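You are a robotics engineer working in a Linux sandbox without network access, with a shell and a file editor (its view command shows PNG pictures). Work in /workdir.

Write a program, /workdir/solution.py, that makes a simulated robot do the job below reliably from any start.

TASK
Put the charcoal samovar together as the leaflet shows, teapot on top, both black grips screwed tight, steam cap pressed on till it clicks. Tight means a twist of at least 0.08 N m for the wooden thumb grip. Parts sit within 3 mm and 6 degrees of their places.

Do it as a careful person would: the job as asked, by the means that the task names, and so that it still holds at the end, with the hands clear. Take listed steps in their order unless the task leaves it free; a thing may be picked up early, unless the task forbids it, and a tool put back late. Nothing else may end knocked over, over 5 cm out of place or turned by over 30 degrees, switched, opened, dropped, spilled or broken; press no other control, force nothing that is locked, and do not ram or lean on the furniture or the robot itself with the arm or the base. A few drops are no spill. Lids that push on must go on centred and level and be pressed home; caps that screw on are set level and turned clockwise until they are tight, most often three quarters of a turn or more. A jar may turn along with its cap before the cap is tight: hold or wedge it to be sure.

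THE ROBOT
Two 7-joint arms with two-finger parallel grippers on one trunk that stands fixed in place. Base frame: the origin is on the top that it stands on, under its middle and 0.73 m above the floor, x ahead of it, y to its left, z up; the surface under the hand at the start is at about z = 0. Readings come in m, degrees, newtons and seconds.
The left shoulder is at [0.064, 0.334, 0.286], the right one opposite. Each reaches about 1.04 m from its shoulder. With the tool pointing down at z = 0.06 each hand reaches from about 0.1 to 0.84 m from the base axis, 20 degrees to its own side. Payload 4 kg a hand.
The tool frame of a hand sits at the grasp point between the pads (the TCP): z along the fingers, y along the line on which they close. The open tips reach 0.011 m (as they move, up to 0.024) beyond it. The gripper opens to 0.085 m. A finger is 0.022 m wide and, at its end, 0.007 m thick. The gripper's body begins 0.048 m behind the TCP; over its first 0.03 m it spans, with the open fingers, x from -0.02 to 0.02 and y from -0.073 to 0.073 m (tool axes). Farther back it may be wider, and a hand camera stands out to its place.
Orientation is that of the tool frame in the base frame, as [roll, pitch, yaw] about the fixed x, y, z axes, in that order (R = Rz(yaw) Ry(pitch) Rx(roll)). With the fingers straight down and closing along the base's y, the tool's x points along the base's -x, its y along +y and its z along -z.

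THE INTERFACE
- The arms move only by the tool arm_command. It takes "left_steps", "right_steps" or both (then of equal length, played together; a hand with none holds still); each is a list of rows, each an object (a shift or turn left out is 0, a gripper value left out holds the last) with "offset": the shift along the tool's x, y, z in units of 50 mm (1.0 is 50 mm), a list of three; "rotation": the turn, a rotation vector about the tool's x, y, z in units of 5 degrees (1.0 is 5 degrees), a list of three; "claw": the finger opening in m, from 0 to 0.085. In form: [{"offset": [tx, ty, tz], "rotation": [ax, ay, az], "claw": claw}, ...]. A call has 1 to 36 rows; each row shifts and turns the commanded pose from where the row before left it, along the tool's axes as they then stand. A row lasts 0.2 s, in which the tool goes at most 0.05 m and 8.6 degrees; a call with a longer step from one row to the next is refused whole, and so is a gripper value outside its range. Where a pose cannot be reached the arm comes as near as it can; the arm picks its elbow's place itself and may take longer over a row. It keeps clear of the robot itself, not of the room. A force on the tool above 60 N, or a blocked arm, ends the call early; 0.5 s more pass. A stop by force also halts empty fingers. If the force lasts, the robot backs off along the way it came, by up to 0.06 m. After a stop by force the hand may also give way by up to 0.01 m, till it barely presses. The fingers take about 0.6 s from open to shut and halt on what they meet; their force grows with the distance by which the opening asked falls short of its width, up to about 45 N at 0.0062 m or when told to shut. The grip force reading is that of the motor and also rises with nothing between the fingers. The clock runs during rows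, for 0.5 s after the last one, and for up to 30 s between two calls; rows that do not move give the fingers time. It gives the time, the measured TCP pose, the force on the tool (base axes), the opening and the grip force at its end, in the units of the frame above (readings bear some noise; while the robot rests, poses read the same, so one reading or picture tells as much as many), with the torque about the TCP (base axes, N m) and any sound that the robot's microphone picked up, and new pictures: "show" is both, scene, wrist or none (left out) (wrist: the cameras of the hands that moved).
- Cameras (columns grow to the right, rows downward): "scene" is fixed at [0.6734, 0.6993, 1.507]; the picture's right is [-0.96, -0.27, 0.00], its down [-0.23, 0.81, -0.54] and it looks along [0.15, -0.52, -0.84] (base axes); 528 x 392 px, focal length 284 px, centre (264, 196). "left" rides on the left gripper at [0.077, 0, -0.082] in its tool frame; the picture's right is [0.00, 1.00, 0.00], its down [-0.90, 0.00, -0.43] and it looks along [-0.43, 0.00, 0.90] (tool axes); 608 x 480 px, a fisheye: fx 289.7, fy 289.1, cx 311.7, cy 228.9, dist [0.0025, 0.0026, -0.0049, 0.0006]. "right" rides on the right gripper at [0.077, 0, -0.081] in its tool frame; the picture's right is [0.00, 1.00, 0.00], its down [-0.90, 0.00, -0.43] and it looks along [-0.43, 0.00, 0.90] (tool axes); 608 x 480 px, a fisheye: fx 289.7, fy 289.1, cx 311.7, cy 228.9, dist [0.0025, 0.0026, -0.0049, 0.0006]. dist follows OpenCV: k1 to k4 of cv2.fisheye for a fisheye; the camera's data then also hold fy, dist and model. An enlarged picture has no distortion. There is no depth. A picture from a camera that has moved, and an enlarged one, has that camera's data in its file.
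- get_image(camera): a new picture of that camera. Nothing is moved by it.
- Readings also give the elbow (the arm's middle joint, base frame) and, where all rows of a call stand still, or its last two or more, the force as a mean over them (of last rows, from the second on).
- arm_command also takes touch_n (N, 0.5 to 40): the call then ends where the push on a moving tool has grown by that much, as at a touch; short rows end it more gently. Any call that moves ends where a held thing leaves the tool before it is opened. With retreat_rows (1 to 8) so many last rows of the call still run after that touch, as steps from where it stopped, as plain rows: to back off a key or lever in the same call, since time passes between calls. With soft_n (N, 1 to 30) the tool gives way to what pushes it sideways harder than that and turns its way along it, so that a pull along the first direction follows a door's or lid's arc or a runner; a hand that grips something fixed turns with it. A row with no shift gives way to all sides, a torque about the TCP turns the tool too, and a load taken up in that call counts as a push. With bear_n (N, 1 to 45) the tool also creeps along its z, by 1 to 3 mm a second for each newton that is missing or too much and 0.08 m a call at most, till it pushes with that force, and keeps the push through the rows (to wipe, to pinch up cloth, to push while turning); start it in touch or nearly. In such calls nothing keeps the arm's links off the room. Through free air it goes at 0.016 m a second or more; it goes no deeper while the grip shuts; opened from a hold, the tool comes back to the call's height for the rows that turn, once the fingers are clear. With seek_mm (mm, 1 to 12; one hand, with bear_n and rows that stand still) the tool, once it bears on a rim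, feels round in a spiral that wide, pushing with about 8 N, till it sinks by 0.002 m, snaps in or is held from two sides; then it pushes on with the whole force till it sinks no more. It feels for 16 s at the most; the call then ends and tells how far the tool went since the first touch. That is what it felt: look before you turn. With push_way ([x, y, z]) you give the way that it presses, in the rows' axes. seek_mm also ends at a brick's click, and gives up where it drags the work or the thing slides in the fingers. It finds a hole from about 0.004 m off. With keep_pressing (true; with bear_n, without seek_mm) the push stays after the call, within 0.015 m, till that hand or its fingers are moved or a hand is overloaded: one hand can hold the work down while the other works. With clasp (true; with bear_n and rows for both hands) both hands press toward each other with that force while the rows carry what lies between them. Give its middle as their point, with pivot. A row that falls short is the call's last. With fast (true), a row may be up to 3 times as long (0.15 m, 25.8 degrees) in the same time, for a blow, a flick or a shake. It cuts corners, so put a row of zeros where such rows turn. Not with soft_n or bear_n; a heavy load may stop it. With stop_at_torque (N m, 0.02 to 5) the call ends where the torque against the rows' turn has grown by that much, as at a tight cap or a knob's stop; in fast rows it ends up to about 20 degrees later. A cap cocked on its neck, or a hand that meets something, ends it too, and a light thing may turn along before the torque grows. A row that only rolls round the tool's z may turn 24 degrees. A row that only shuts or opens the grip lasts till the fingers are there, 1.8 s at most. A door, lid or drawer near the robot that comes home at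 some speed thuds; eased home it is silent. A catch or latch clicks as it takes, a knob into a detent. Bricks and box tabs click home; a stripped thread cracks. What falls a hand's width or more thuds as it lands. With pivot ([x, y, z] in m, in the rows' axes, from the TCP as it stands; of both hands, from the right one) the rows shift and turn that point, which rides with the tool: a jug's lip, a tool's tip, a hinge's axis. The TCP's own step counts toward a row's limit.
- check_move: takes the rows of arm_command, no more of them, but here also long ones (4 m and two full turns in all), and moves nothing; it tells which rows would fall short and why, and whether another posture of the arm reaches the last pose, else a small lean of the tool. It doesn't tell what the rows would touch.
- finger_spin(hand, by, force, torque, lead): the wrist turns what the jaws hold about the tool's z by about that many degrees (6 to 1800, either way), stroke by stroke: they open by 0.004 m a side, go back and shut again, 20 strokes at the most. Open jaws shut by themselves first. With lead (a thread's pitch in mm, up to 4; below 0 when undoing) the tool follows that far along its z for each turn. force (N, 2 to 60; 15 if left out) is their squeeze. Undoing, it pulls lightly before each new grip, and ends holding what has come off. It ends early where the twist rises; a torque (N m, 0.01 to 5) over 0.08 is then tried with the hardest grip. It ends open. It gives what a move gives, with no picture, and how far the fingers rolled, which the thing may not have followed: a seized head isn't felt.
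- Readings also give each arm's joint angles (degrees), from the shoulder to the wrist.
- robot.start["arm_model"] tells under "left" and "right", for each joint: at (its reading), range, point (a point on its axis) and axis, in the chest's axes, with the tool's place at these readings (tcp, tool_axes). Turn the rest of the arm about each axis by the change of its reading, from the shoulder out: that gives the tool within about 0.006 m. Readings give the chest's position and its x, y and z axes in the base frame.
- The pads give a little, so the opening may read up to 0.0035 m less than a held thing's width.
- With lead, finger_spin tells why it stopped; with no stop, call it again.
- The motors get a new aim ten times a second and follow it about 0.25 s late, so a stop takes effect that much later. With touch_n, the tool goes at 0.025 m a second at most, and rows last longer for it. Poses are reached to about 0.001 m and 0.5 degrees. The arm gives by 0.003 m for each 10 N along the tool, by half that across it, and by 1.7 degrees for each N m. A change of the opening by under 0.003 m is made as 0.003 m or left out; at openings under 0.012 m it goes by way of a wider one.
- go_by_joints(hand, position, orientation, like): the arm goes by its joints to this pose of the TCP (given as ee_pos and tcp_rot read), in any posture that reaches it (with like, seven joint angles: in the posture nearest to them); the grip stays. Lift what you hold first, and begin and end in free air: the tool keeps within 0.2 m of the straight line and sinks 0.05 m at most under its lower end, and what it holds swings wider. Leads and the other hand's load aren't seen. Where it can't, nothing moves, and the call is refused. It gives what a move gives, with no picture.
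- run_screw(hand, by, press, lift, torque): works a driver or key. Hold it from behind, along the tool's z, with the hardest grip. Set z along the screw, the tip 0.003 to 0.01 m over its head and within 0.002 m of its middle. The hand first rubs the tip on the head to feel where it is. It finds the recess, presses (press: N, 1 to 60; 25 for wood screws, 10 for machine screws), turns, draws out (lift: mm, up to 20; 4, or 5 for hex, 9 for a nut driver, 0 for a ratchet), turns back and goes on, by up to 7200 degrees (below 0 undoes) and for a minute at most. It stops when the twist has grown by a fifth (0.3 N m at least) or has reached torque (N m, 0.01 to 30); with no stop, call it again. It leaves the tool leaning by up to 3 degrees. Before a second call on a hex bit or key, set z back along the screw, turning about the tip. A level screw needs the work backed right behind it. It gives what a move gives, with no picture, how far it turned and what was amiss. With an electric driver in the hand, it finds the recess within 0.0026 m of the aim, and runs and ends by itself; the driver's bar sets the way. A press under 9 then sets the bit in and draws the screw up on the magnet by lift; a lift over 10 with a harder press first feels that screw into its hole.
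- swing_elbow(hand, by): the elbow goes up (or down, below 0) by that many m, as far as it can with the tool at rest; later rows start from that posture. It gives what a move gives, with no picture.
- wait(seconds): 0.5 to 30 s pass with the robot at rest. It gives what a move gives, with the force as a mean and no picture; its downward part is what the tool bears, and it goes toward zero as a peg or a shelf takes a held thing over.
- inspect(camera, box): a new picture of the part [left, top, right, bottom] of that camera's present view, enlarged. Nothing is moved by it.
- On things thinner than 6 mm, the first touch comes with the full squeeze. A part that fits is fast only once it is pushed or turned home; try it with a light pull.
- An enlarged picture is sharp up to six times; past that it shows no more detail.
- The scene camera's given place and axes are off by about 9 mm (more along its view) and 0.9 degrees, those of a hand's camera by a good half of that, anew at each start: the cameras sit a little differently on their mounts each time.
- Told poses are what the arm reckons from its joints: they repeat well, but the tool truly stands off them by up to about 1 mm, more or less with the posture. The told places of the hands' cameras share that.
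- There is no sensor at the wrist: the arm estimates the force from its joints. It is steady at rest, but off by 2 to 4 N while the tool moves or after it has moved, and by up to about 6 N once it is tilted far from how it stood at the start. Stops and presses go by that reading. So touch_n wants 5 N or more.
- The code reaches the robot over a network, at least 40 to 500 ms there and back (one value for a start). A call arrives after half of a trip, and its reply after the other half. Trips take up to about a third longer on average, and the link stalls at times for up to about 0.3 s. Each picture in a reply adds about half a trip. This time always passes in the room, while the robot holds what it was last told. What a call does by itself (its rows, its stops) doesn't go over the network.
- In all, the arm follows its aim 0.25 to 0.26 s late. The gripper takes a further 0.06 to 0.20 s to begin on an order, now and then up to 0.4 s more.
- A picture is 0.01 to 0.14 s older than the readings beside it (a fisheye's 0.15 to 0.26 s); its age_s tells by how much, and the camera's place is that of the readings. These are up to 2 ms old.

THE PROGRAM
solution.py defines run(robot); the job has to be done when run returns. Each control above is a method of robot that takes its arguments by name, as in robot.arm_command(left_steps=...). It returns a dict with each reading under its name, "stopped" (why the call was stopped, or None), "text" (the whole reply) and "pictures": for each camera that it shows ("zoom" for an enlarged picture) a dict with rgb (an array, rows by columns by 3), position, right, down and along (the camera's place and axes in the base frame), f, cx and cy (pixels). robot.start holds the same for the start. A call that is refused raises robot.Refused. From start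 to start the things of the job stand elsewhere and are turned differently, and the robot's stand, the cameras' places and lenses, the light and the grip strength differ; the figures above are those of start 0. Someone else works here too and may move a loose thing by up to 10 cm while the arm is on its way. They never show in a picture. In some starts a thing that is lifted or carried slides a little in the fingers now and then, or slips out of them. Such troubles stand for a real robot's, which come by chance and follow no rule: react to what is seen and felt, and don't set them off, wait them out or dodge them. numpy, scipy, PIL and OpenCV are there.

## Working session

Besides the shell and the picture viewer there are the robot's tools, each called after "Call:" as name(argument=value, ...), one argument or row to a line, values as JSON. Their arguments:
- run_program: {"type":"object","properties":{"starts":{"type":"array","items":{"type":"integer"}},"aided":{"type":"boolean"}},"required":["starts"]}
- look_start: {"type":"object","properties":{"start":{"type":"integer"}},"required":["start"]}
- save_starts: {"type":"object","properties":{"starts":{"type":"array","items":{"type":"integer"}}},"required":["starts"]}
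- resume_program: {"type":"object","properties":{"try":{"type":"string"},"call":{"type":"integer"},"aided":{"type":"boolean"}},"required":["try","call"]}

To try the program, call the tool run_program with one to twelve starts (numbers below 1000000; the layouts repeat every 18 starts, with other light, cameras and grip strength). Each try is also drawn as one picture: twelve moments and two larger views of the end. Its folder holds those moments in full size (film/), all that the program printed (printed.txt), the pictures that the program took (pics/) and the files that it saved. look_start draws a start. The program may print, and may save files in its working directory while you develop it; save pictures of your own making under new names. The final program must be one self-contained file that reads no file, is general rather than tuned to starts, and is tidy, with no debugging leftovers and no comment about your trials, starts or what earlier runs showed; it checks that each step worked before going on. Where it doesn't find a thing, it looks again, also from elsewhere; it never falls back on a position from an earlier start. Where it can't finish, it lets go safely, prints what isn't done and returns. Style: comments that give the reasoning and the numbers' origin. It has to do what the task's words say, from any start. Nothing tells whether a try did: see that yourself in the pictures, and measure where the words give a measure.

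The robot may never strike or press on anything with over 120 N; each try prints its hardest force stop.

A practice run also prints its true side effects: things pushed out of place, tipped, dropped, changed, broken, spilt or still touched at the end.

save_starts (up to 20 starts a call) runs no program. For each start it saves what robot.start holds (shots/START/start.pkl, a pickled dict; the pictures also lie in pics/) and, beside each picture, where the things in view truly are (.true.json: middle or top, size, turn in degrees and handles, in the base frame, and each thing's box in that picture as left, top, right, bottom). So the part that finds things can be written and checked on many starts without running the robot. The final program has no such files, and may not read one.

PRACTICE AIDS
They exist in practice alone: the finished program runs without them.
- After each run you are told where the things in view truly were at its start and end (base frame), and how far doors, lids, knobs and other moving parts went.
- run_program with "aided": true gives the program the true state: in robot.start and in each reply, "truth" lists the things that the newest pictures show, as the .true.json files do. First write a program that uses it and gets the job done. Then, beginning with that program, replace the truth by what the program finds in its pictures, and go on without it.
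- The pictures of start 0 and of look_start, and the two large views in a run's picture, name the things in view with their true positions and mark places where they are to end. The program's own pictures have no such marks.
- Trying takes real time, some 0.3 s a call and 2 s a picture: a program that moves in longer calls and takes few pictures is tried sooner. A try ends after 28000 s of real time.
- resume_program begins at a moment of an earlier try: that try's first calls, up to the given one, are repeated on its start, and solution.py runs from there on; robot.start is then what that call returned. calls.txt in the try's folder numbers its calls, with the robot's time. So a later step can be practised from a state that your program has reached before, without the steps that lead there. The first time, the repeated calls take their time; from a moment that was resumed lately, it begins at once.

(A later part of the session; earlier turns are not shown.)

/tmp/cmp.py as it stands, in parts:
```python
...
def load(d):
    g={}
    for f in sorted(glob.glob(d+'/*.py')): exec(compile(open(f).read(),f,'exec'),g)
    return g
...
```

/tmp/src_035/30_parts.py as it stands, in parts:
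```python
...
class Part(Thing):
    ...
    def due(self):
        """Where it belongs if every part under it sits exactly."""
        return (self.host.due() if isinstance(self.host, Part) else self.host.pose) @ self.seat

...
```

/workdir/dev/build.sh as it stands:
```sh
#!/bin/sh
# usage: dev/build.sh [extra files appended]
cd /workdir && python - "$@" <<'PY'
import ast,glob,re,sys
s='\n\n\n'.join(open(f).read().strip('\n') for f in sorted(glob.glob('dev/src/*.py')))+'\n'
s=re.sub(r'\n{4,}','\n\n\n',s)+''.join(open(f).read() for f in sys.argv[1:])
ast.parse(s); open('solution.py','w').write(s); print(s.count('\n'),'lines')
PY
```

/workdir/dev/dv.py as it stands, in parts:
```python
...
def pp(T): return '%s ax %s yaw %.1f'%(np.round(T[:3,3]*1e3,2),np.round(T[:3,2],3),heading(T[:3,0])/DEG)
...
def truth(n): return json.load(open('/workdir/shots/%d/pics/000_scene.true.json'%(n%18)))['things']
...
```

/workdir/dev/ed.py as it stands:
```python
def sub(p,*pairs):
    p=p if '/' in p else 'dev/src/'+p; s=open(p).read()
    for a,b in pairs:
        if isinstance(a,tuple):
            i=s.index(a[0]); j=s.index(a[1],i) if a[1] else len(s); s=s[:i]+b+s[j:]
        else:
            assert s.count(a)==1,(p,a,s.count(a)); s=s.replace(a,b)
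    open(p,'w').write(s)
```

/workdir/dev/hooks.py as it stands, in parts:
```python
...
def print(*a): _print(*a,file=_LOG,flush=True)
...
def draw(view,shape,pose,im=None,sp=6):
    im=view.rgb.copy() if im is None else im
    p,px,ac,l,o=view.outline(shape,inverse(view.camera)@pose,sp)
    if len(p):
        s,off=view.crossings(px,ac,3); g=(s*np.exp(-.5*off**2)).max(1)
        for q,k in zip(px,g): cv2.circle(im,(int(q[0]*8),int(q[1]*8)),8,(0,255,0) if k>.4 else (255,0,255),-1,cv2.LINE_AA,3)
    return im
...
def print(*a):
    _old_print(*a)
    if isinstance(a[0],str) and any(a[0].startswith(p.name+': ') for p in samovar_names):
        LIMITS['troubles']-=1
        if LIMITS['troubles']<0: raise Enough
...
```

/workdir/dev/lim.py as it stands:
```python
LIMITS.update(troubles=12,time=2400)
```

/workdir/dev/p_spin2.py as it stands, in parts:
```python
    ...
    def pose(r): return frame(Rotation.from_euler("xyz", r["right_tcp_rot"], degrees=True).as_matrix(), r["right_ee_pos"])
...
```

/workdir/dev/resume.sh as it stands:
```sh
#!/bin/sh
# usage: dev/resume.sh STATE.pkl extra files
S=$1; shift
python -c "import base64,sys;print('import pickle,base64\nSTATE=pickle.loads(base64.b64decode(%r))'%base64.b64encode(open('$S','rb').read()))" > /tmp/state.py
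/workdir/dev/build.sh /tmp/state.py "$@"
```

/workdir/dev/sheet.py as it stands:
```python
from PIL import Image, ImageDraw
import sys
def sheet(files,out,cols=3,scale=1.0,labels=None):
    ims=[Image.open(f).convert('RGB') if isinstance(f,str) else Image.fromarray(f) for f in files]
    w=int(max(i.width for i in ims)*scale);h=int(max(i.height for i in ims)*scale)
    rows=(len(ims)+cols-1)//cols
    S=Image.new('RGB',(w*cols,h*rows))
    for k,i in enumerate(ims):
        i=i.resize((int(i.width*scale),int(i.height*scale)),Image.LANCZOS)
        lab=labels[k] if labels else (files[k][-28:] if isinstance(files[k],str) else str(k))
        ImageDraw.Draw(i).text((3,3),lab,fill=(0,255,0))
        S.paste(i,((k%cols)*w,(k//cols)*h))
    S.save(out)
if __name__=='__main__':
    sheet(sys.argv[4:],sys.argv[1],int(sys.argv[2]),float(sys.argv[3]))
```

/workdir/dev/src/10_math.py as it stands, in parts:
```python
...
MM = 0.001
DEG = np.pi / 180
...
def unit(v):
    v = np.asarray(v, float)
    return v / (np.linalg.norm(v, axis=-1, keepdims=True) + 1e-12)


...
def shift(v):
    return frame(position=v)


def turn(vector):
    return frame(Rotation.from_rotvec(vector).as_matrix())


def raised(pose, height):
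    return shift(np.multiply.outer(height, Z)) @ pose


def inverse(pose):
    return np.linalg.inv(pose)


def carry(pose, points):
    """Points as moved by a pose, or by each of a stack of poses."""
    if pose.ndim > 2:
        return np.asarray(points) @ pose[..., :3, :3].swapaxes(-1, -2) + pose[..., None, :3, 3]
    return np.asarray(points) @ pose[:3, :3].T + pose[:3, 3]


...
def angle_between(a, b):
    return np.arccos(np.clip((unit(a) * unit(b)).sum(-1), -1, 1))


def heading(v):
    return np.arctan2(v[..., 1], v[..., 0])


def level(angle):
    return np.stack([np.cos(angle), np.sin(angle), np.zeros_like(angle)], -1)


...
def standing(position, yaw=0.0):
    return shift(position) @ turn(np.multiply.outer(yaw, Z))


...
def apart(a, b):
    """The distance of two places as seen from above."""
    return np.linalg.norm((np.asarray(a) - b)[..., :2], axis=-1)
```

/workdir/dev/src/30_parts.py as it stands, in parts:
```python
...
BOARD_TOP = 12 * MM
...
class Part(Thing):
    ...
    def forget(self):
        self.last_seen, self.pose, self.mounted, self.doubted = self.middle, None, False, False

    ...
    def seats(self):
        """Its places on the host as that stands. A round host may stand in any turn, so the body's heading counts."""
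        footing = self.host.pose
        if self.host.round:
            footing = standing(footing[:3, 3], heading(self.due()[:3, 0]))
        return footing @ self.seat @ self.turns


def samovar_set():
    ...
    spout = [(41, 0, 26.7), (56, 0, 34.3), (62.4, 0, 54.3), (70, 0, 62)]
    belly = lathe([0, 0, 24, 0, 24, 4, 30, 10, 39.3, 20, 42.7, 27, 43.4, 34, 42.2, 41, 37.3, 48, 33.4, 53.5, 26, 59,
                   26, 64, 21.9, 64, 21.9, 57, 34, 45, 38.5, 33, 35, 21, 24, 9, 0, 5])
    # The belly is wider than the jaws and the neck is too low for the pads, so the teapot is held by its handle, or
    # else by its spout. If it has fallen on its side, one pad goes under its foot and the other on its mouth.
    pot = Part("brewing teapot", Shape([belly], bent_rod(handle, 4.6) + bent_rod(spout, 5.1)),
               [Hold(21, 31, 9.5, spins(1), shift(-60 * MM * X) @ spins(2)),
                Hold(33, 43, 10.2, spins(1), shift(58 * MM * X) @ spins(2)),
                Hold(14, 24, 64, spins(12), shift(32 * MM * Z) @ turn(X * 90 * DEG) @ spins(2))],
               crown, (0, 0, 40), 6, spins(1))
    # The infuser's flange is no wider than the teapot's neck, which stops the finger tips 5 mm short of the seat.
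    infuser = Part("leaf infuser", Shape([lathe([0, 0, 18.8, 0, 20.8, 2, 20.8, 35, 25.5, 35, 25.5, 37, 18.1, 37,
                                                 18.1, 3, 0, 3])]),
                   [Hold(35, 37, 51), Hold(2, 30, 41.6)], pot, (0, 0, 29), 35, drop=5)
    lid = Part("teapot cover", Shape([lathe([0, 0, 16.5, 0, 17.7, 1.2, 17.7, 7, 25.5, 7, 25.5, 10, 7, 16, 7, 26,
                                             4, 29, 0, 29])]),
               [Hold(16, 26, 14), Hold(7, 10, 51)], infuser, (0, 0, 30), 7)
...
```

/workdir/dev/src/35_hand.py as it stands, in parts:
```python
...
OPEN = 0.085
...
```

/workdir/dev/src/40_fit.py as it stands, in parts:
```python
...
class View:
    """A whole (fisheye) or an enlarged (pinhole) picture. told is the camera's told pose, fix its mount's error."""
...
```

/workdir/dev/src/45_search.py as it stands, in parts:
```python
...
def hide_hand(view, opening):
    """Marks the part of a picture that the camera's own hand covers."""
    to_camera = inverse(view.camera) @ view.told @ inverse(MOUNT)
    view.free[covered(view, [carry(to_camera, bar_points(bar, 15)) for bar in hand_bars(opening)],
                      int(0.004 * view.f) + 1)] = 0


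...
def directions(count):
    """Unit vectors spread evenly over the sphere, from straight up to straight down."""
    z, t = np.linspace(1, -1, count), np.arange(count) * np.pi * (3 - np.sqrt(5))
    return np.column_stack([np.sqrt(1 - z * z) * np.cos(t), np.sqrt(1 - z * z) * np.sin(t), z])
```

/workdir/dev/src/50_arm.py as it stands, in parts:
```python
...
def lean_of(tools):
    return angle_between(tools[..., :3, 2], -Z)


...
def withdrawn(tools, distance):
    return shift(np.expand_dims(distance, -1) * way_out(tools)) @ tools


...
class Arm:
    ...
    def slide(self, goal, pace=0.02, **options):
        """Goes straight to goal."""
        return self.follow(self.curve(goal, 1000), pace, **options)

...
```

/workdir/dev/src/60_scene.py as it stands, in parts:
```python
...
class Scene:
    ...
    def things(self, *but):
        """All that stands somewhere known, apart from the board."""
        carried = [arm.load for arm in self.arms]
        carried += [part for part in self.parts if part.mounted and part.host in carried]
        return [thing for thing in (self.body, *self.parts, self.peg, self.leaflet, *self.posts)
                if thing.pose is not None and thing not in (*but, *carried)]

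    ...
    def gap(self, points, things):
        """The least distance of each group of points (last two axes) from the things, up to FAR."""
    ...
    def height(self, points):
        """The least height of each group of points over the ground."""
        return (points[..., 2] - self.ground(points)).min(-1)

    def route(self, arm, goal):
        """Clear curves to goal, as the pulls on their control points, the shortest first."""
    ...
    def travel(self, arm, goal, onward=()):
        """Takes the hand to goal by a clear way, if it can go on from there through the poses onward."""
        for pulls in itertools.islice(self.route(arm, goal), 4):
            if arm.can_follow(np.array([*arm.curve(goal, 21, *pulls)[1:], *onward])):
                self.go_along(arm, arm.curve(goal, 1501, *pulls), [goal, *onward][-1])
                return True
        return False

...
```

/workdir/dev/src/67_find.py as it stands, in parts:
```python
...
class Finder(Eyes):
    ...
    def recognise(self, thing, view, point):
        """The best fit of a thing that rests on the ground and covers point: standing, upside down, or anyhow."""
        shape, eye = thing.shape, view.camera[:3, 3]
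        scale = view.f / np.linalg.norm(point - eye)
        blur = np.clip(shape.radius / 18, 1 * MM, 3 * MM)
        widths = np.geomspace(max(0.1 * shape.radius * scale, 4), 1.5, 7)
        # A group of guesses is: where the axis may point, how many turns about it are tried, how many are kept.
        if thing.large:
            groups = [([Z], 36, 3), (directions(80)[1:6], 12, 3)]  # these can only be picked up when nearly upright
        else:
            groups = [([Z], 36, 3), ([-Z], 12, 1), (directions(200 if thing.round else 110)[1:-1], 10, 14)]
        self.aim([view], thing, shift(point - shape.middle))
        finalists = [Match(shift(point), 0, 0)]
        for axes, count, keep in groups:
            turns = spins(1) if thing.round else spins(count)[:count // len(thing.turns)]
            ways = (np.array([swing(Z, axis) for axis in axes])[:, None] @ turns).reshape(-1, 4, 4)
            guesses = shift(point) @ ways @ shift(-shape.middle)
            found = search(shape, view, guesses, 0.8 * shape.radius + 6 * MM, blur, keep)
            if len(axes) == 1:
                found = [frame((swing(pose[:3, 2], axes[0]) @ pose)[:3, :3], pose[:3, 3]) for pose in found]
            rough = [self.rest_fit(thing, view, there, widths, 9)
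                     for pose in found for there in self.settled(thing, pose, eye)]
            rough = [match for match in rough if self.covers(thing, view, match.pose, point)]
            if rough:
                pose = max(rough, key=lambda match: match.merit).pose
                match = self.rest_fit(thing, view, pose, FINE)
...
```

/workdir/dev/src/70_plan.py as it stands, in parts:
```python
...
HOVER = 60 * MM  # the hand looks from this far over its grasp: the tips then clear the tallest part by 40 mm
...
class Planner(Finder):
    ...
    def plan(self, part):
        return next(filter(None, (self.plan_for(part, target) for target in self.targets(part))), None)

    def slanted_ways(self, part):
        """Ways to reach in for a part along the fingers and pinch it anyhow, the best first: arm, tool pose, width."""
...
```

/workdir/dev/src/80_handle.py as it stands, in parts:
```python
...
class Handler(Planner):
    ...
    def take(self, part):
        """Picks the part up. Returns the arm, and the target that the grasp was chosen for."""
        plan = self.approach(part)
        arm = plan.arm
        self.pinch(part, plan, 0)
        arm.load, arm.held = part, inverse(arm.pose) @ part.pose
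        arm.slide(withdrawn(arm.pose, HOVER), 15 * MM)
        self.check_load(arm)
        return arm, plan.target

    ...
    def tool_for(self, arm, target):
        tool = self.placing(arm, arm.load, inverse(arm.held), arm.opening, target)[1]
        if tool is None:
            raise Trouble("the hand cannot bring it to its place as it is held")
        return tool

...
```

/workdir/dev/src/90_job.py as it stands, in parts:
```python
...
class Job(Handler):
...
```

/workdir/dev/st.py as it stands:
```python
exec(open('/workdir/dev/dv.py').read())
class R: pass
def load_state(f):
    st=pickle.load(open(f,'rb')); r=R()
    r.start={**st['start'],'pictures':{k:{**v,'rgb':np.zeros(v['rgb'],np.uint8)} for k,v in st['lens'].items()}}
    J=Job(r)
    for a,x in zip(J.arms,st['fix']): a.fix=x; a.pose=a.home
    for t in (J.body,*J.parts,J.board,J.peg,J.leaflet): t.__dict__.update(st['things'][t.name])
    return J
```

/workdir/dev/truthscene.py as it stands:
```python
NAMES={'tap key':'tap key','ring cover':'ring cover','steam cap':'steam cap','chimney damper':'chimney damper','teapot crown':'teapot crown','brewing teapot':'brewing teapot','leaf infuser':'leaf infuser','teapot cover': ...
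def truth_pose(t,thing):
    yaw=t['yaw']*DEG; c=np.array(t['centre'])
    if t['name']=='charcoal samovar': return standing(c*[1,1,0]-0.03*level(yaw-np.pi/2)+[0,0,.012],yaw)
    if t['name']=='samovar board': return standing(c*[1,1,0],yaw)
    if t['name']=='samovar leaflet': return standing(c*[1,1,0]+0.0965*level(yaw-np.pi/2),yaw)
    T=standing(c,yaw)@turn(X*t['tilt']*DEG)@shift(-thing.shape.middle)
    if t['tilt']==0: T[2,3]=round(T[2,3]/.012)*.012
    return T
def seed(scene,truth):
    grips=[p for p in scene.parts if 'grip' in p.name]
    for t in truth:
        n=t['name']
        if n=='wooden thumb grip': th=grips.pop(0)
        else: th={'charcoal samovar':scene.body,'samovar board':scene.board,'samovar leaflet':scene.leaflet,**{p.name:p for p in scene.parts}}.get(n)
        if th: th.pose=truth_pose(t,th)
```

```bash
cd /workdir && export OMP_NUM_THREADS=1 && sed -i 's/Hold(14, 24, 64, spins(12),/Hold(14, 24, 64, spins(6),/' dev/src/30_parts.py && cat > dev/t35.py <<'EOF'
# Monte Carlo of the planner chain for a tipped teapot
exec(open('dev/dv.py').read())
class R: pass
rng=np.random.default_rng(int(sys.argv[1])); near=float(sys.argv[3])
for it in range(int(sys.argv[2])):
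    n=int(rng.choice([0,1,2,3,4,5,6,7,8,9,10,11,12,13,15,16,17]))
    r=R(); r.start=pickle.load(open('shots/%d/start.pkl'%n,'rb'))
    S=Job(r); seed(S,truth(n))
    for a in S.arms: a.pose=a.home
    if S.leaflet.pose is None: S.leaflet.pose=dict(pickle.load(open(sorted(glob.glob('runs/01[67]_start%d/*spot.pkl'%n))[0],'rb'))['things'])['leaflet']
    odd=pickle.load(open('viz/odd.pkl','rb')).get(n,{})
    S.peg.pose=odd['peg'][0] if 'peg' in odd else standing((*S.key.pose[:2,3],BOARD_TOP)) if S.key.pose is not None else None
    for p in S.parts[:7]: p.pose=p.seats()[0]; p.mounted=True
    p=S.pot
    if p.pose is None: continue
    home=p.pose[:3,3]*(1,1,0)
    for rep in range(3):
        while 1:
            tl=rng.choice([0,47,47,90,125,180]); w=turn(X*tl*DEG*rng.choice([-1,1]))@turn(Z*rng.uniform(-30,30)*DEG)
            pos=S.body.pose[:3,3]*(1,1,0)+rng.uniform(.1,.17)*level(rng.uniform(0,7)) if rng.random()<near else home+rng.uniform(0,1)*(S.body.pose[:3,3]*(1,1,0)-home)+rng.normal(0,.07,3)*(1,1,0)
            P=standing(pos,rng.uniform(0,7))@w@shift(-p.shape.middle)
            P=raised(P,-S.height(carry(P,p.shape.cloud)))
            if S.gap(carry(P,p.shape.cloud),S.things(p))>1*MM and .15<pos[0]<.72: break
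        p.pose=P; s='%2d tilt %3.0f %s b%4.0f d%3.0f:'%(n,tl,np.round(pos[:2],2),heading(carry(inverse(S.body.pose),pos))/DEG,apart(pos,S.body.pose[:3,3])*1e3); t0=time.time()
        for k in range(7):
            pl=S.plan(p)
            if not pl:
                t1=time.time(); W=S.slanted_ways(p); s+=' DRAW(%d ways %.0fs)'%(len(W),time.time()-t1)
                pickle.dump((n,P,p.pose),open('/tmp/noplan_%s_%d_%d.pkl'%(sys.argv[1],it,rep),'wb'))
                break
            a=pl.arm; T=p.pose@pl.grasp
            if next(S.route(a,withdrawn(T,HOVER)),None) is None: s+=' NOROUTE'; S.refused.append((a,T)); continue
            a.pose=withdrawn(T,HOVER); a.load=p; a.opening=pl.width
            a.held=shift(rng.normal(0,.6*MM,3)*(1,.3,1))@inverse(pl.grasp)
            lg=S.gap(carry(withdrawn(T,np.linspace(0,HOVER,7))@inverse(pl.grasp),p.shape.cloud),S.things(p)).min()
            if lg<0: s+=' (LIFT %.0f)'%(lg*1e3)
            try: G=S.tool_for(a,pl.target)
            except Trouble: s+=' (held?)'; a.held=inverse(pl.grasp); G=S.tool_for(a,pl.target)
            if next(S.route(a,withdrawn(G,45*MM)),None) is None: s+=' (NO ROUTE ON)'
            s+=' %s%.0f>%.0f w%.1f c%.1f'%(a.side[0],lean_of(T)/DEG,lean_of(G)/DEG,pl.width*1e3,pl.cost)
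            a.load=None; a.pose=a.home; a.opening=OPEN
            if pl.target.is_seat: s+=' SEAT'; break
            P1=G@a.held; t=angle_between(P1[:3,2],Z)/DEG; s+='[%.0f]'%t
            t2=0 if t<36 else 47 if t<75 else t if t<100 else 125 if t<150 else 180
            m=carry(P1,p.shape.middle)
            if t>.5 and t<179: P1=shift(m)@turn(unit(np.cross(Z,P1[:3,2]))*(t2-t)*DEG)@shift(-m)@P1
            p.pose=raised(P1,-S.height(carry(P1,p.shape.cloud)))
        else: s+=' LOOP'
        S.refused.clear()
        print(s,'%.0fs'%(time.time()-t0),flush=True)
EOF
(timeout 560 python dev/t35.py 1 14 0.0 > /tmp/mc1.txt 2>&1 &) ; timeout 560 python dev/t35.py 2 14 1.0 > /tmp/mc2.txt 2>&1; sleep 5; cat /tmp/mc1.txt; echo; cat /tmp/mc2.txt
```

```text
 8 tilt 180 [ 0.28 -0.05] b  32 d134: (NO ROUTE ON) r0>60 w9.5 c4.1[120] r35>40 w64.0 c6.3[50] l50>20 w10.2 c6.0 SEAT 13s
 8 tilt   0 [0.39 0.06] b -39 d152: r0>0 w9.5 c1.5 SEAT 4s
 8 tilt  90 [ 0.26 -0.1 ] b  51 d150: r2>60 w64.0 c7.1[30] r0>0 w9.5 c1.3 SEAT 7s
 8 tilt  47 [ 0.28 -0.13] b  64 d138: (NO ROUTE ON) l54>20 w10.2 c6.0 SEAT 2s
 8 tilt 180 [ 0.29 -0.13] b  64 d126: (LIFT -3) (NO ROUTE ON) l0>60 w9.5 c4.1[120] r35>40 w64.0 c6.4[50] r47>0 w9.5 c2.9 SEAT 13s
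 8 tilt  90 [ 0.2 -0. ] b  24 d226: r4>62 w64.0 c7.2[30] r0>0 w9.5 c1.3 SEAT 2s
 1 tilt  47 [ 0.3  -0.17] b  -6 d190: (LIFT -5) l57>40 w10.2 c8.0[0] r0>0 w10.2 c2.5 SEAT 4s
 1 tilt 180 [0.3  0.18] b-113 d246: l10>61 w9.5 c4.1[120] r35>40 w64.0 c6.4[50] r54>30 w10.2 c5.9 SEAT 4s
 1 tilt 180 [0.38 0.23] b-133 d270: l0>60 w9.5 c4.0[120] l35>40 w64.0 c6.2[50] l47>0 w9.5 c2.8 SEAT 4s
10 tilt 125 [0.23 0.03] b 106 d202: l35>41 w64.0 c6.4[50] l48>10 w9.5 c3.1 SEAT 4s
10 tilt  47 [ 0.27 -0.03] b 125 d164: r50>60 w9.5 c6.5[0] r0>0 w9.5 c1.1 SEAT 9s
10 tilt   0 [0.2  0.12] b  88 d263: r0>0 w9.5 c1.1 SEAT 2s
 2 tilt  47 [ 0.17 -0.04] b -45 d331: r46>10 w10.2 c4.8 SEAT 1s
 2 tilt   0 [0.3  0.12] b -84 d258: l0>0 w9.5 c1.6 SEAT 2s
 2 tilt  47 [0.15 0.05] b -59 d359: r41>20 w10.2 c4.3 SEAT 2s
 1 tilt 180 [0.31 0.17] b-113 d232: r10>61 w9.5 c4.3[120] l35>40 w64.0 c6.3[50] l47>0 w9.5 c2.8 SEAT 4s
 1 tilt   0 [0.43 0.1 ] b-143 d139: (LIFT -2) l0>0 w9.5 c1.1 SEAT 4s
 1 tilt   0 [0.19 0.11] b -84 d278: l0>0 w9.5 c1.9 SEAT 1s
 7 tilt 180 [ 0.46 -0.03] b-110 d149: l10>61 w9.5 c4.6[120] l35>40 w64.0 c6.3[50] r47>0 w10.2 c5.5 SEAT 4s
 7 tilt  47 [ 0.37 -0.07] b -76 d174: (LIFT -3) r47>0 w9.5 c4.2 SEAT 5s
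 7 tilt  47 [ 0.29 -0.  ] b -78 d274: r47>0 w10.2 c4.5 SEAT 5s
 3 tilt  47 [0.21 0.03] b  18 d225: l52>60 w10.2 c8.4[0] r0>0 w9.5 c1.2 SEAT 3s
 3 tilt  47 [0.32 0.03] b  -3 d133: (LIFT -3) l47>0 w9.5 c2.9[0] (LIFT -2) r0>0 w9.5 c1.2 SEAT 6s
 3 tilt 180 [ 0.23 -0.06] b  40 d182: r20>62 w9.5 c4.6[120] r35>40 w64.0 c6.3[50] r47>0 w9.5 c2.9 SEAT 10s
 1 tilt 180 [0.39 0.21] b-134 d249: l0>60 w9.5 c4.0[120] l35>40 w64.0 c6.6[50] l47>0 w9.5 c2.8 SEAT 2s
 1 tilt  47 [0.39 0.16] b-131 d194: l46>61 w64.0 c8.8[30] l0>0 w9.5 c1.0 SEAT 4s
 1 tilt 125 [ 0.27 -0.09] b -33 d165: r36>41 w64.0 c6.6[50] l47>0 w9.5 c3.3 SEAT 9s
 8 tilt   0 [0.24 0.02] b  13 d205: r0>0 w9.5 c1.2 SEAT 2s
 8 tilt  47 [ 0.28 -0.07] b  39 d126: l45>61 w64.0 c8.8[30] r0>0 w9.5 c1.4 SEAT 9s
 8 tilt   0 [0.24 0.06] b   5 d222: r10>10 w9.5 c1.3 SEAT 5s
13 tilt 125 [0.41 0.03] b -42 d114: l35>41 w64.0 c6.8[50] l47>0 w10.2 c4.3 SEAT 2s
13 tilt 125 [0.29 0.01] b   7 d154: l39>41 w64.0 c6.7[50] r47>0 w10.2 c4.7 SEAT 2s
13 tilt 180 [0.43 0.05] b -54 d138: l0>60 w10.2 c5.5[120] l35>40 w64.0 c6.3[50] r47>0 w9.5 c3.7 SEAT 6s
 2 tilt  47 [0.36 0.05] b -77 d164: (LIFT -3) l43>10 w10.2 c4.2 SEAT 7s
 2 tilt  47 [0.15 0.06] b -60 d364: r41>20 w9.5 c3.4[0] l0>0 w9.5 c1.1 SEAT 6s
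 2 tilt 180 [ 0.33 -0.01] b -55 d173: r10>61 w9.5 c4.5[120] (LIFT -1) l36>41 w64.0 c6.7[50] l47>0 w9.5 c3.3 SEAT 10s
 3 tilt  90 [0.3  0.07] b  -8 d181: r9>61 w64.0 c7.2[30] r0>0 w9.5 c1.2 SEAT 5s
 3 tilt   0 [0.36 0.03] b -19 d111: NOROUTE (LIFT -4) l40>40 w10.2 c7.3[0] r0>0 w9.5 c1.9 SEAT 14s
 3 tilt  47 [0.31 0.03] b   0 d140: (LIFT -2) (NO ROUTE ON) l43>10 w10.2 c4.5 SEAT 7s
 5 tilt  47 [0.35 0.15] b  -2 d231: r44>20 w9.5 c3.2 SEAT 3s
 5 tilt  47 [0.36 0.06] b  16 d164: r49>10 w9.5 c3.5 SEAT 5s
 5 tilt  47 [0.27 0.26] b  -3 d371: r45>10 w9.5 c3.0 SEAT 1s

15 tilt  47 [ 0.48 -0.19] b  81 d142: r43>62 w64.0 c8.9[30] r10>10 w10.2 c3.6 SEAT 2s
15 tilt  47 [ 0.44 -0.22] b  63 d168: r45>62 w64.0 c9.2[30] r0>0 w10.2 c2.6 SEAT 3s
15 tilt 125 [0.5  0.02] b-169 d108: l40>44 w64.0 c7.6[50] l47>0 w9.5 c3.5 SEAT 3s
16 tilt 125 [ 0.46 -0.14] b -70 d162: l37>41 w64.0 c6.6[50] r47>0 w9.5 c2.8 SEAT 2s
16 tilt  90 [ 0.68 -0.06] b  19 d163: r8>62 w64.0 c8.1[30] r0>0 w10.2 c2.5 SEAT 1s
16 tilt  47 [ 0.62 -0.04] b  18 d101: (LIFT -14) (NO ROUTE ON) l62>40 w10.2 c7.8[0] r0>0 w10.2 c2.6 SEAT 9s
 0 tilt  90 [ 0.45 -0.24] b 141 d116: (LIFT -2) r10>61 w64.0 c8.0[30] r0>0 w9.5 c1.1 SEAT 5s
 0 tilt   0 [ 0.33 -0.19] b  75 d126: r10>10 w9.5 c1.5 SEAT 5s
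 0 tilt  47 [ 0.58 -0.05] b-109 d164: r47>10 w9.5 c3.4 SEAT 4s
 5 tilt 125 [ 0.65 -0.02] b-130 d147: l36>41 w64.0 c6.5[50] r47>0 w9.5 c3.4 SEAT 8s
 5 tilt  47 [ 0.42 -0.1 ] b  88 d113: l43>60 w64.0 c8.6[30] r0>0 w9.5 c1.1 SEAT 3s
 5 tilt  47 [0.66 0.03] b-113 d168: (LIFT -2) r57>60 w9.5 c7.3[0] r0>0 w9.5 c1.2 SEAT 8s
 9 tilt  90 [ 0.37 -0.03] b-150 d111: DRAW(0 ways 1s) 7s
 9 tilt 125 [0.42 0.08] b 160 d168: r35>41 w64.0 c6.5[50] r48>10 w9.5 c3.6 SEAT 5s
 9 tilt  47 [0.46 0.07] b 148 d150: r45>61 w64.0 c8.8[30] r10>10 w9.5 c1.3 SEAT 8s
12 tilt 180 [ 0.36 -0.11] b -35 d113: (LIFT -1) (NO ROUTE ON) r10>61 w9.5 c4.7[120] r40>44 w64.0 c7.0[50] r48>10 w10.2 c5.2 SEAT 15s
12 tilt 125 [ 0.42 -0.2 ] b  15 d117: l47>73 w10.2 c9.5[110] r35>40 w64.0 c6.3[50] r50>20 w10.2 c5.6 SEAT 10s
12 tilt 125 [0.54 0.03] b-161 d143: l36>41 w64.0 c6.6[50] l47>0 w9.5 c3.4 SEAT 2s
 9 tilt  47 [0.39 0.02] b-177 d120: (NO ROUTE ON) r45>10 w9.5 c3.5 SEAT 8s
 9 tilt  47 [0.48 0.07] b 140 d146: r45>10 w9.5 c2.9 SEAT 3s
 9 tilt   0 [0.44 0.06] b 156 d137: l0>0 w9.5 c1.6 SEAT 7s
 5 tilt 125 [ 0.54 -0.15] b 153 d131: r65>71 w9.5 c10.5[110] r35>40 w64.0 c6.3[50] r47>0 w10.2 c4.3 SEAT 7s
 5 tilt  47 [ 0.55 -0.14] b 160 d127: (LIFT -3) (NO ROUTE ON) l46>20 w10.2 c5.5 SEAT 10s
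 5 tilt  47 [ 0.55 -0.15] b 157 d132: (LIFT -3) (NO ROUTE ON) l53>30 w10.2 c6.6 SEAT 10s
13 tilt 125 [0.29 0.02] b   3 d157: r36>41 w64.0 c6.5[50] l47>0 w10.2 c4.3 SEAT 4s
13 tilt   0 [ 0.28 -0.  ] b  12 d156: r0>0 w9.5 c1.3 SEAT 3s
13 tilt 180 [ 0.56 -0.03] b-114 d155: l0>60 w9.5 c4.3[120] r35>40 w64.0 c6.3[50] r47>0 w9.5 c2.9 SEAT 3s
 1 tilt 180 [ 0.44 -0.15] b  45 d120: NOROUTE r0>60 w9.5 c5.2[120] r36>41 w64.0 c6.5[50] l59>40 w10.2 c7.5[0] r0>0 w10.2 c3.0 SEAT 10s
 1 tilt 125 [ 0.58 -0.09] b 106 d168: r36>41 w64.0 c6.4[50] r47>0 w10.2 c4.3 SEAT 1s
 1 tilt   0 [ 0.36 -0.12] b   1 d112: (LIFT -4) (NO ROUTE ON) r30>30 w9.5 c3.1[0] l10>10 w9.5 c1.8 SEAT 8s
13 tilt  90 [ 0.36 -0.23] b 114 d152: r10>62 w64.0 c7.2[30] r0>0 w9.5 c1.1 SEAT 4s
13 tilt  47 [ 0.29 -0.11] b  55 d119: (LIFT -8) (NO ROUTE ON) r69>50 w9.5 c7.1[0] r0>0 w9.5 c1.1 SEAT 11s
13 tilt 125 [ 0.55 -0.16] b-164 d158: (LIFT -1) r36>41 w64.0 c6.6[50] r47>0 w9.5 c2.9 SEAT 2s
15 tilt 180 [ 0.51 -0.13] b 109 d112: (LIFT -2) r30>64 w9.5 c5.3[120] r35>40 w64.0 c6.3[50] l48>10 w10.2 c4.9 SEAT 3s
15 tilt  90 [ 0.36 -0.14] b  20 d106: (NO ROUTE ON) r73>61 w10.2 c10.9[15] r0>0 w10.2 c2.5 SEAT 13s
15 tilt  90 [ 0.27 -0.01] b -48 d165: l14>61 w64.0 c7.5[30] l10>10 w9.5 c1.3 SEAT 6s
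 1 tilt 180 [ 0.49 -0.11] b  75 d100: (LIFT -3) r20>62 w9.5 c4.8[120] r35>40 w64.0 c6.3[50] l59>40 w10.2 c7.5[0] r0>0 w10.2 c3.0 SEAT 3s
 1 tilt  90 [ 0.35 -0.18] b   9 d165: (NO ROUTE ON) l0>61 w64.0 c7.5[30] r0>0 w10.2 c2.5 SEAT 10s
 1 tilt  47 [0.5  0.08] b-175 d129: l47>0 w9.5 c2.9 SEAT 3s
 3 tilt  47 [ 0.28 -0.14] b  72 d148: r48>20 w10.2 c5.8 SEAT 5s
 3 tilt  47 [ 0.43 -0.23] b 142 d160: (LIFT -1) (NO ROUTE ON) r45>10 w9.5 c3.4 SEAT 5s
 3 tilt  47 [ 0.26 -0.14] b  69 d166: r49>10 w10.2 c7.0 SEAT 4s
```

```bash
cd /workdir && export OMP_NUM_THREADS=1 && grep -h "examine_brewing" runs/04[1-4]_*/log.txt | awk '{print $3}' | sort -n | tr '\n' ' '; echo; grep -h "FOUND ing teapot" runs/04[1-4]_*/log.txt | cut -c1-140 | head -30; cat dev/t32.py | head -30; ls runs/058_start760/state*
```

```text
0.61 0.65 0.65 0.68 0.70 0.70 0.72 0.72 0.72 0.73 0.73 0.73 0.75 0.76 0.80 0.81 
  t147 032_spot FOUND ing teapot 0.76 1008 TRUE [-1.  0. -0.] tilt 0/0 dyaw -0
  t103 017_spot FOUND ing teapot 0.75 1252 TRUE [-2.  1. -0.] tilt 0/0 dyaw -0
  t120 025_spot FOUND ing teapot 0.69 862 TRUE [-1.  0. -0.] tilt 0/0 dyaw 0
  t103 017_spot FOUND ing teapot 0.72 972 TRUE [-0.  0. -0.] tilt 0/0 dyaw -1
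  t104 018_spot FOUND ing teapot 0.74 977 TRUE [ 0.  0. -0.] tilt 0/0 dyaw 0
  t98 017_spot FOUND ing teapot 0.72 1115 TRUE [-1. -0. -0.] tilt 0/0 dyaw -1
  t993 083_spot FOUND ing teapot 0.75 1003 TRUE [-0.  1. -0.] tilt 0/0 dyaw 0
  t221 029_spot FOUND ing teapot 0.76 1025 TRUE [ 0.  1. -0.] tilt 0/0 dyaw -0
  t217 027_spot FOUND ing teapot 0.60 328 TRUE [ 0. -1. -0.] tilt 0/0 dyaw 0
  t179 025_spot FOUND ing teapot 0.75 1191 TRUE [-0.  0. -0.] tilt 0/0 dyaw 0
  t122 019_spot FOUND ing teapot 0.72 962 TRUE [-0. -0. -0.] tilt 0/0 dyaw -0
  t141 017_spot FOUND ing teapot 0.70 912 TRUE [1. 1. 0.] tilt 1/0 dyaw 0
  t91 019_spot FOUND ing teapot 0.60 343 TRUE [-0.  1. -0.] tilt 0/0 dyaw 0
  t254 029_spot FOUND ing teapot 0.81 1262 TRUE [-1.  0. -0.] tilt 0/0 dyaw -0
  t268 030_spot FOUND ing teapot 0.71 1101 TRUE [-2.  0. -0.] tilt 0/0 dyaw 0
  t265 024_spot FOUND ing teapot 0.66 802 TRUE [ 1.  2. -0.] tilt 0/0 dyaw -0
exec(open('/workdir/dev/st.py').read())
J=load_state(sorted(glob.glob('runs/044_start115/state_5*'))[0])
def LP(n):
    f='runs/046_start366/pics/%d_zoom'%n; d=json.load(open(f+'.json')); d['rgb']=cv2.imread(f+'.png')[...,::-1].copy(); v=View(d); hide_hand(v,OPEN); return v
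t=[t for t in truth(366) if t['name']=='charcoal samovar'][0]
P=truth_pose(t,J.body); print(pp(P))
J.body.pose=P
for p in J.parts:
    if p.name!='teapot cover': p.pose=p.due(); p.mounted=True; p.doubted=False
    else: p.pose=None
J.peg.pose=None
ims=[]
for n in (601,635,646,690,702,734):
    v=LP(n); W=J.with_fittings(J.body); J.aim([v],W,P)
    best=max((fit(W.shape,[v],g,spread(15,5,1,5)) for g in search(W.shape,v,P@standing((0,0,0),np.arange(-10,11,2)*DEG),0.04,1.5*MM,6)),key=lambda m:m.merit)
    B=Thing('b',J.body.shape,P); B.members={J.body}
    old=J.body.pose; J.move(J.body,best.pose); J.aim([v],B,best.pose); m2=fit(B.shape,[v],best.pose,spread(2,2,0,2),FINE); J.aim([v],W,best.pose); 
    print(n,'f',v.f,'eye',v.camera[:3,3],'%.2f %.0f'%(best.share,best.length),pp(best.pose),'alone %.2f %.0f'%(m2.share,m2.length))
    ims.append(draw(v,W.shape,best.pose)); J.move(J.body,old)
sheet(ims,'/tmp/a.png',3,0.85)
runs/058_start760/state_057_bearings.pkl
runs/058_start760/state_112_tap_key.pkl
```

```bash
cd /workdir && export OMP_NUM_THREADS=1 && cat > /tmp/e.py <<'EOF'
exec(open('dev/ed.py').read())
sub('67_find.py',
('''        if thing.large:
            groups = [([Z], 36, 3), (directions(80)[1:6], 12, 3)]  # these can only be picked up when nearly upright
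''','''        if thing is self.cover:
            groups = [([Z], 36, 3), (directions(80)[1:6], 12, 3)]  # it can only be picked up when nearly upright
        elif thing is self.pot:
            groups = [([Z], 36, 3), (directions(80)[1:6], 12, 3), (directions(80)[6:], 15, 10)]
'''),
('''            guesses = shift(point) @ ways @ shift(-shape.middle)
''','''            if thing is self.pot:  # its handle and spout keep the line between them within 40 degrees of level
                ways = ways[np.abs(ways[:, 2, 0]) < np.sin(40 * DEG)]
            guesses = shift(point) @ ways @ shift(-shape.middle)
'''))
sub('80_handle.py',
('''        arm.slide(withdrawn(arm.pose, HOVER), 15 * MM)
''','''        lifted, away = withdrawn(arm.pose, HOVER), level(heading(part.middle - self.body.middle))
        # A large part that has fallen beside the body may lie under the tap or a handle, and has to leave at a slant.
        overhung = part.large and self.gap(carry(lifted @ arm.held, part.shape.cloud), [self.body]) < 20 * MM
        if not (overhung and self.travel(arm, shift(0.08 * away) @ lifted)):
            arm.slide(lifted, 15 * MM)
'''))
EOF
python /tmp/e.py && cat > dev/t36.py <<'EOF'
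# state for resuming 057_start760 at call 414, and a check of recognise on its pictures
exec(open('/workdir/dev/st.py').read())
st=pickle.load(open('runs/058_start760/state_112_tap_key.pkl','rb'))
J=load_state('runs/058_start760/state_112_tap_key.pkl')
for p in J.parts[:7]: p.pose=p.due(); p.mounted=True; p.fast=True; p.doubted=False
J.pot.forget()
def LP(n,fix):
    f='runs/057_start760/pics/%d_zoom'%n; d=json.load(open(f+'.json')); d['rgb']=cv2.imread(f+'.png')[...,::-1].copy(); v=View(d,fix); hide_hand(v,OPEN); return v
v=LP(470,J.arms[0].fix); t=time.time(); m=J.recognise(J.pot,v,np.array([.324,.03,.03])); print(m.share,m.merit,pp(m.pose),time.time()-t)
cv2.imwrite('/tmp/a.png',draw(v,J.pot.shape,m.pose)[...,::-1])
for t in (J.body,*J.parts): st['things'][t.name]={k:getattr(t,k,None) for k in('pose','mounted','fast','doubted','last_seen','strokes')}
st['calls']=414
pickle.dump(st,open('viz/state_760_414.pkl','wb'))
J.pot.pose=m.pose; pl=J.plan(J.pot); print(pl.arm.side,pl.width,lean_of(m.pose@pl.grasp)/DEG,pl.cost,pl.target.is_seat)
EOF
python dev/t36.py
```

```text
0.6980769560719021 755.229292034734 [300.15  34.41  29.53] ax [ 0.714 -0.155  0.683] yaw 108.7 4.038845062255859
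right 0.010199999999999999 36.207412974476064 4.004128901621203 True
```

View /tmp/a.png

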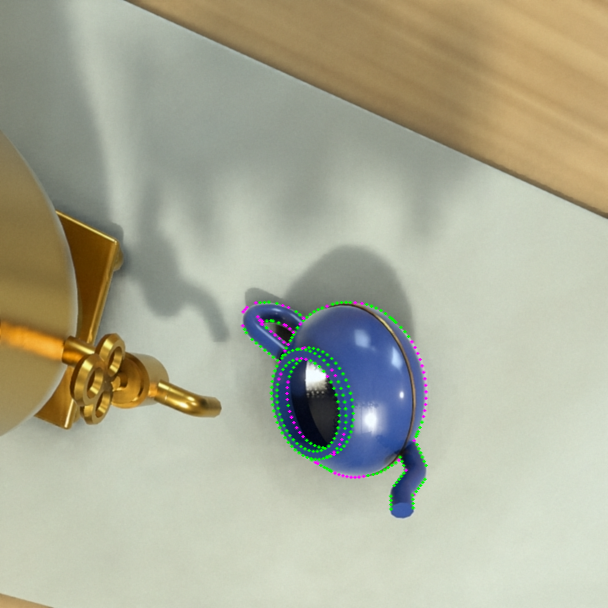

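```bash
cd /workdir && echo "LIMITS.update(until='leaf infuser')" > dev/e40.py && sh dev/resume.sh viz/state_760_414.pkl dev/truthscene.py dev/hooks.py dev/lim.py dev/e40.py; cat dev/lg.sh
```

```text
2358 lines
#!/bin/sh
# short view of a run's log: only what is unusual
for f in /workdir/runs/$1_*/log.txt; do echo "== $f"; python - "$f" <<'P'
import sys,re
none=0
for l in open(sys.argv[1]):
    l=l.rstrip()
    if 'spot none' in l: none+=1; continue
    m=re.search(r' sh ([\d.]+)',l)
    if m and float(m[1])>=.5:
        t=re.search(r'TRUE \[([^\]]*)\]',l)
        if not t or max(abs(float(x)) for x in t[1].split())<2.6 or max(abs(float(x)) for x in t[1].split())>40 or int(l.split('_')[0])<13: continue
    elif 'examine' in l and 'GONE' not in l:
        t=re.search(r'TRUE \[([^\]]*)\] tilt (\d+)/(\d+)',l)
        if not t or (max(abs(float(x)) for x in t[1].split())<2.6 and t[3]=='0'): continue
    elif 'FOUND' in l:
        t=re.search(r'TRUE \[([^\]]*)\] tilt (\d+)/(\d+)',l)
        if not t or (max(abs(float(x)) for x in t[1].split())<3.6 and t[3]=='0'): continue
    elif 'ADVANCE' in l or 'unwind' in l or 'rolled: 60' in l: continue
    elif l.startswith('  sink'):
        v=[float(x) for x in re.search(r'\[([^\]]*)\]',l)[1].split()]
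        if max(abs(v[0]),abs(v[1]))<1.3 and abs(v[2])<2.9: continue
    elif 'MISFIT' in l:
        v=l.split(); print('   ',' '.join(v[-9:])); continue
    l=re.sub(r' cpu \d+ PLAN','',l).replace('the twist at the wrist rose to the torque asked for','twist')
    print(l[:165])
print('empty spots',none)
P
done
```

Call:
resume_program(
  try="057_start760",
  call=414,
  aided=true,
)

```text
start 760: the program ran to its end; ended at 1063 s after 88 calls; force stops 0; side effects: none; picture: runs/059_start760/film.png
truly, at the start (base frame, m): charcoal samovar middle [0.453, -0.07, 0.112], turned -139.0 degrees; tap key middle [0.512, 0.072, 0.042], turned 117.0 degrees; ring cover middle [0.592, -0.248, 0.025], turned 56.0 degrees; chimney damper middle [0.518, -0.356, 0.019], turned 28.0 degrees; teapot crown middle [0.353, 0.093, 0.035], turned 92.0 degrees; brewing teapot middle [0.188, 0.034, 0.045], turned 156.0 degrees; leaf infuser middle [0.426, 0.227, 0.025], turned 77.0 degrees; teapot cover middle [0.138, 0.268, 0.027], turned -132.0 degrees; wooden thumb grip middle [0.672, -0.342, 0.025], turned 87.0 degrees; wooden thumb grip middle [0.674, -0.05, 0.025], turned -107.0 degrees; steam cap middle [0.594, -0.404, 0.021], turned -132.0 degrees; samovar leaflet middle [0.437, -0.487, 0.133], turned 139.0 degrees; samovar board middle [0.439, -0.036, 0.018], turned 136.0 degrees
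truly, at the end (base frame, m): charcoal samovar middle [0.453, -0.069, 0.112], turned -139.0 degrees; tap key middle [0.408, -0.017, 0.12], turned 41.0 degrees; ring cover middle [0.474, -0.092, 0.184], turned -139.0 degrees; teapot crown middle [0.474, -0.093, 0.22], turned 101.0 degrees; brewing teapot middle [0.476, -0.094, 0.27], turned -140.0 degrees; leaf infuser middle [0.427, 0.228, 0.025], turned 78.0 degrees; teapot cover middle [0.138, 0.268, 0.027], turned -132.0 degrees; wooden thumb grip middle [0.432, -0.128, 0.196], turned -108.0 degrees; samovar leaflet middle [0.437, -0.487, 0.133], turned 139.0 degrees; samovar board middle [0.439, -0.036, 0.018], turned 136.0 degrees
['  MISFIT brewing teapot aside 1.0 up 0.1 ang 0.1 due 1.3', 'END t1063 cpu 46']
```

```bash
cd /workdir && cat runs/059_start760/log.txt | cut -c1-190; cd runs/059_start760; python ../../dev/sheet.py /tmp/a.png 4 0.55 $(ls *examine*.jpg *held*.jpg *spot.jpg | sort | head -12)
```

```text
t903 call 414 ADVANCE brewing teapot
  t910 002_spot FOUND ing teapot 0.56 446 TRUE [-1. -1.  1.] tilt 48/47 dyaw -0
  MISFIT brewing teapot aside 216.3 up -207.3 ang 47.5 due 216.3
t910 cpu 9 PLAN brewing teapot left cost 3.94 w 10 lean 37 tip [56.  0. 31.] seat
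  003_examine_brewing_teapot anew 0.79 1502 d [ 0.2 -0.8  1. ] [-1.  -0.3  0.7] TRUE [ 0. -0.  1.] tilt 47/47 dyaw -0
  sink False [0.3 0.3 0.5] F [2.9, 4.6, 2.0] op 23.9
  005_held_brewing_teapot sh 0.78 len 1256 d [-1.2 -0.4  0.4] [ 0.1 -0.5  0.1] TRUE [-1.  0.  1.] tilt 47/47 dyaw -0
  006_samovar_body sh 0.69 len 1327 d [-1.7 -0.9 -0. ] [0.  0.  0.1] TRUE [ 1.3 -1.3] -0
  007_teapot_crown sh 0.74 len 2950 d [0.  0.1 0. ] [ 0.  0. -0.] TRUE [ 1. -0.  0.] tilt 0/0
  009_held_brewing_teapot sh 0.12 len 211 d [-3.4 -1.1  0.8] [-0.4 -2.  -0.3] TRUE [ 51. -14.  22.] tilt 1/26 dyaw -65
brewing teapot: it is not seen in the fingers
  elbow left [0.03 0.16 0.67] -> [0.05 0.17 0.68] lean 21
  elbow left [0.05 0.15 0.67] -> [0.08 0.17 0.68] lean 20
  sink True [ 0.3 -0.7 33.8] F [1.3, -0.4, -1.8] op 10.8
    t 967.0 left STOP stopped in row 19 (left hand): the held thing left the tool; the commanded pose is now the ['heard: thud'] F [0.9, -0.5, -0.6] op 0.0
brewing teapot: the left arm was stopped (stopped in row 19 (left hand): the held thing left the tool; the commanded pose is now the measured one)
  010_samovar_body sh 0.60 len 1518 d [0.2 0.1 0. ] [0.  0.  0.2] TRUE [ 1.2 -1.5] 0
t976 call 452 ADVANCE brewing teapot
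  t984 012_spot FOUND ing teapot 0.61 583 TRUE [ 1. -3.  2.] tilt 47/47 dyaw -0
  MISFIT brewing teapot aside 125.1 up -207.0 ang 46.9 due 125.1
t984 cpu 31 PLAN brewing teapot right cost 5.60 w 10 lean 35 tip [50.  0. 39.] REST
  013_examine_brewing_teapot anew 0.51 407 d [0.6 0.  0.2] [-0.3 -0.7  0.1] TRUE [ 1. -3.  2.] tilt 48/47 dyaw 0
  sink False [-0.1  0.3 -0.5] F [1.6, -2.4, 2.4] op 23.9
  014_held_brewing_teapot sh 0.43 len 220 d [-0.4 -0.1  3.1] [ 0.  -2.1 -0.3] TRUE [-0. -1.  0.] tilt 46/47 dyaw -1
  LOAD MOVED [-4.1  0.   0.3] [0.2 2.1 0.2]  TRUE [-0. -1.  0.] tilt 46/47 dyaw -1
  015_held_brewing_teapot sh 0.46 len 282 d [ 0.5 -0.   0.3] [ 0.2 -0.8 -0.4] TRUE [-0. -2.  1.] tilt 1/1 dyaw -0
  sink False [ 0.2 -0.3 -0. ] F [-0.5, -3.0, 6.0] op 10.8
  016_examine_brewing_teapot anew 0.57 475 d [ 2.3 -0.5 -0.8] [-0.1 -0.7  0.1] TRUE [-0. -3. -0.] tilt 0/0 dyaw 0
t1022 call 476 ADVANCE brewing teapot
t1022 cpu 39 PLAN brewing teapot right cost 2.58 w 10 lean 0 tip [58.  0. 31.] seat
  017_examine_brewing_teapot anew 0.71 1066 d [-0.7  0.6 -0. ] [ 0.   0.  -0.4] TRUE [-0. -2. -0.] tilt 0/0 dyaw -0
  sink False [-0.2  0.1 -0.8] F [-0.5, -1.4, 1.7] op 23.7
  019_held_brewing_teapot sh 0.84 len 2040 d [ 0.4  0.2 -0.3] [ 1.  -0.6  0.2] TRUE [ 0. -2. -1.] tilt 1/0 dyaw 1
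  021_samovar_body sh 0.51 len 603 d [1.6 2.2 0. ] [ 0.   0.  -0.1] TRUE [ 1.5 -4.2] -0
  022_teapot_crown sh 0.59 len 1480 d [-0.7 -0.2  0. ] [ 0.  0. -0.] TRUE [ 1. -2.  0.] tilt 0/0
  025_held_brewing_teapot sh 0.77 len 1882 d [-0.2 -0.  -0.7] [-0.1 -2.2 -0. ] TRUE [-1. -3.  0.] tilt 2/1 dyaw 0
  LOAD MOVED [ 1.6  0.  -1.6] [ 0.1 -2.2 -0. ]  TRUE [-1. -3.  0.] tilt 2/1 dyaw 0
  sink False [-0.2  0.3  0.1] F [-1.9, -0.7, 5.2] op 10.8
  026_brewing_teapot sh 0.74 len 3409 d [-0.4  1.1 -0.3] [ 0.2 -0.5  0.1] TRUE [-1. -2. -0.] tilt 0/0 dyaw 0
  MISFIT brewing teapot aside 1.0 up 0.1 ang 0.1 due 1.3
END t1063 cpu 46
```

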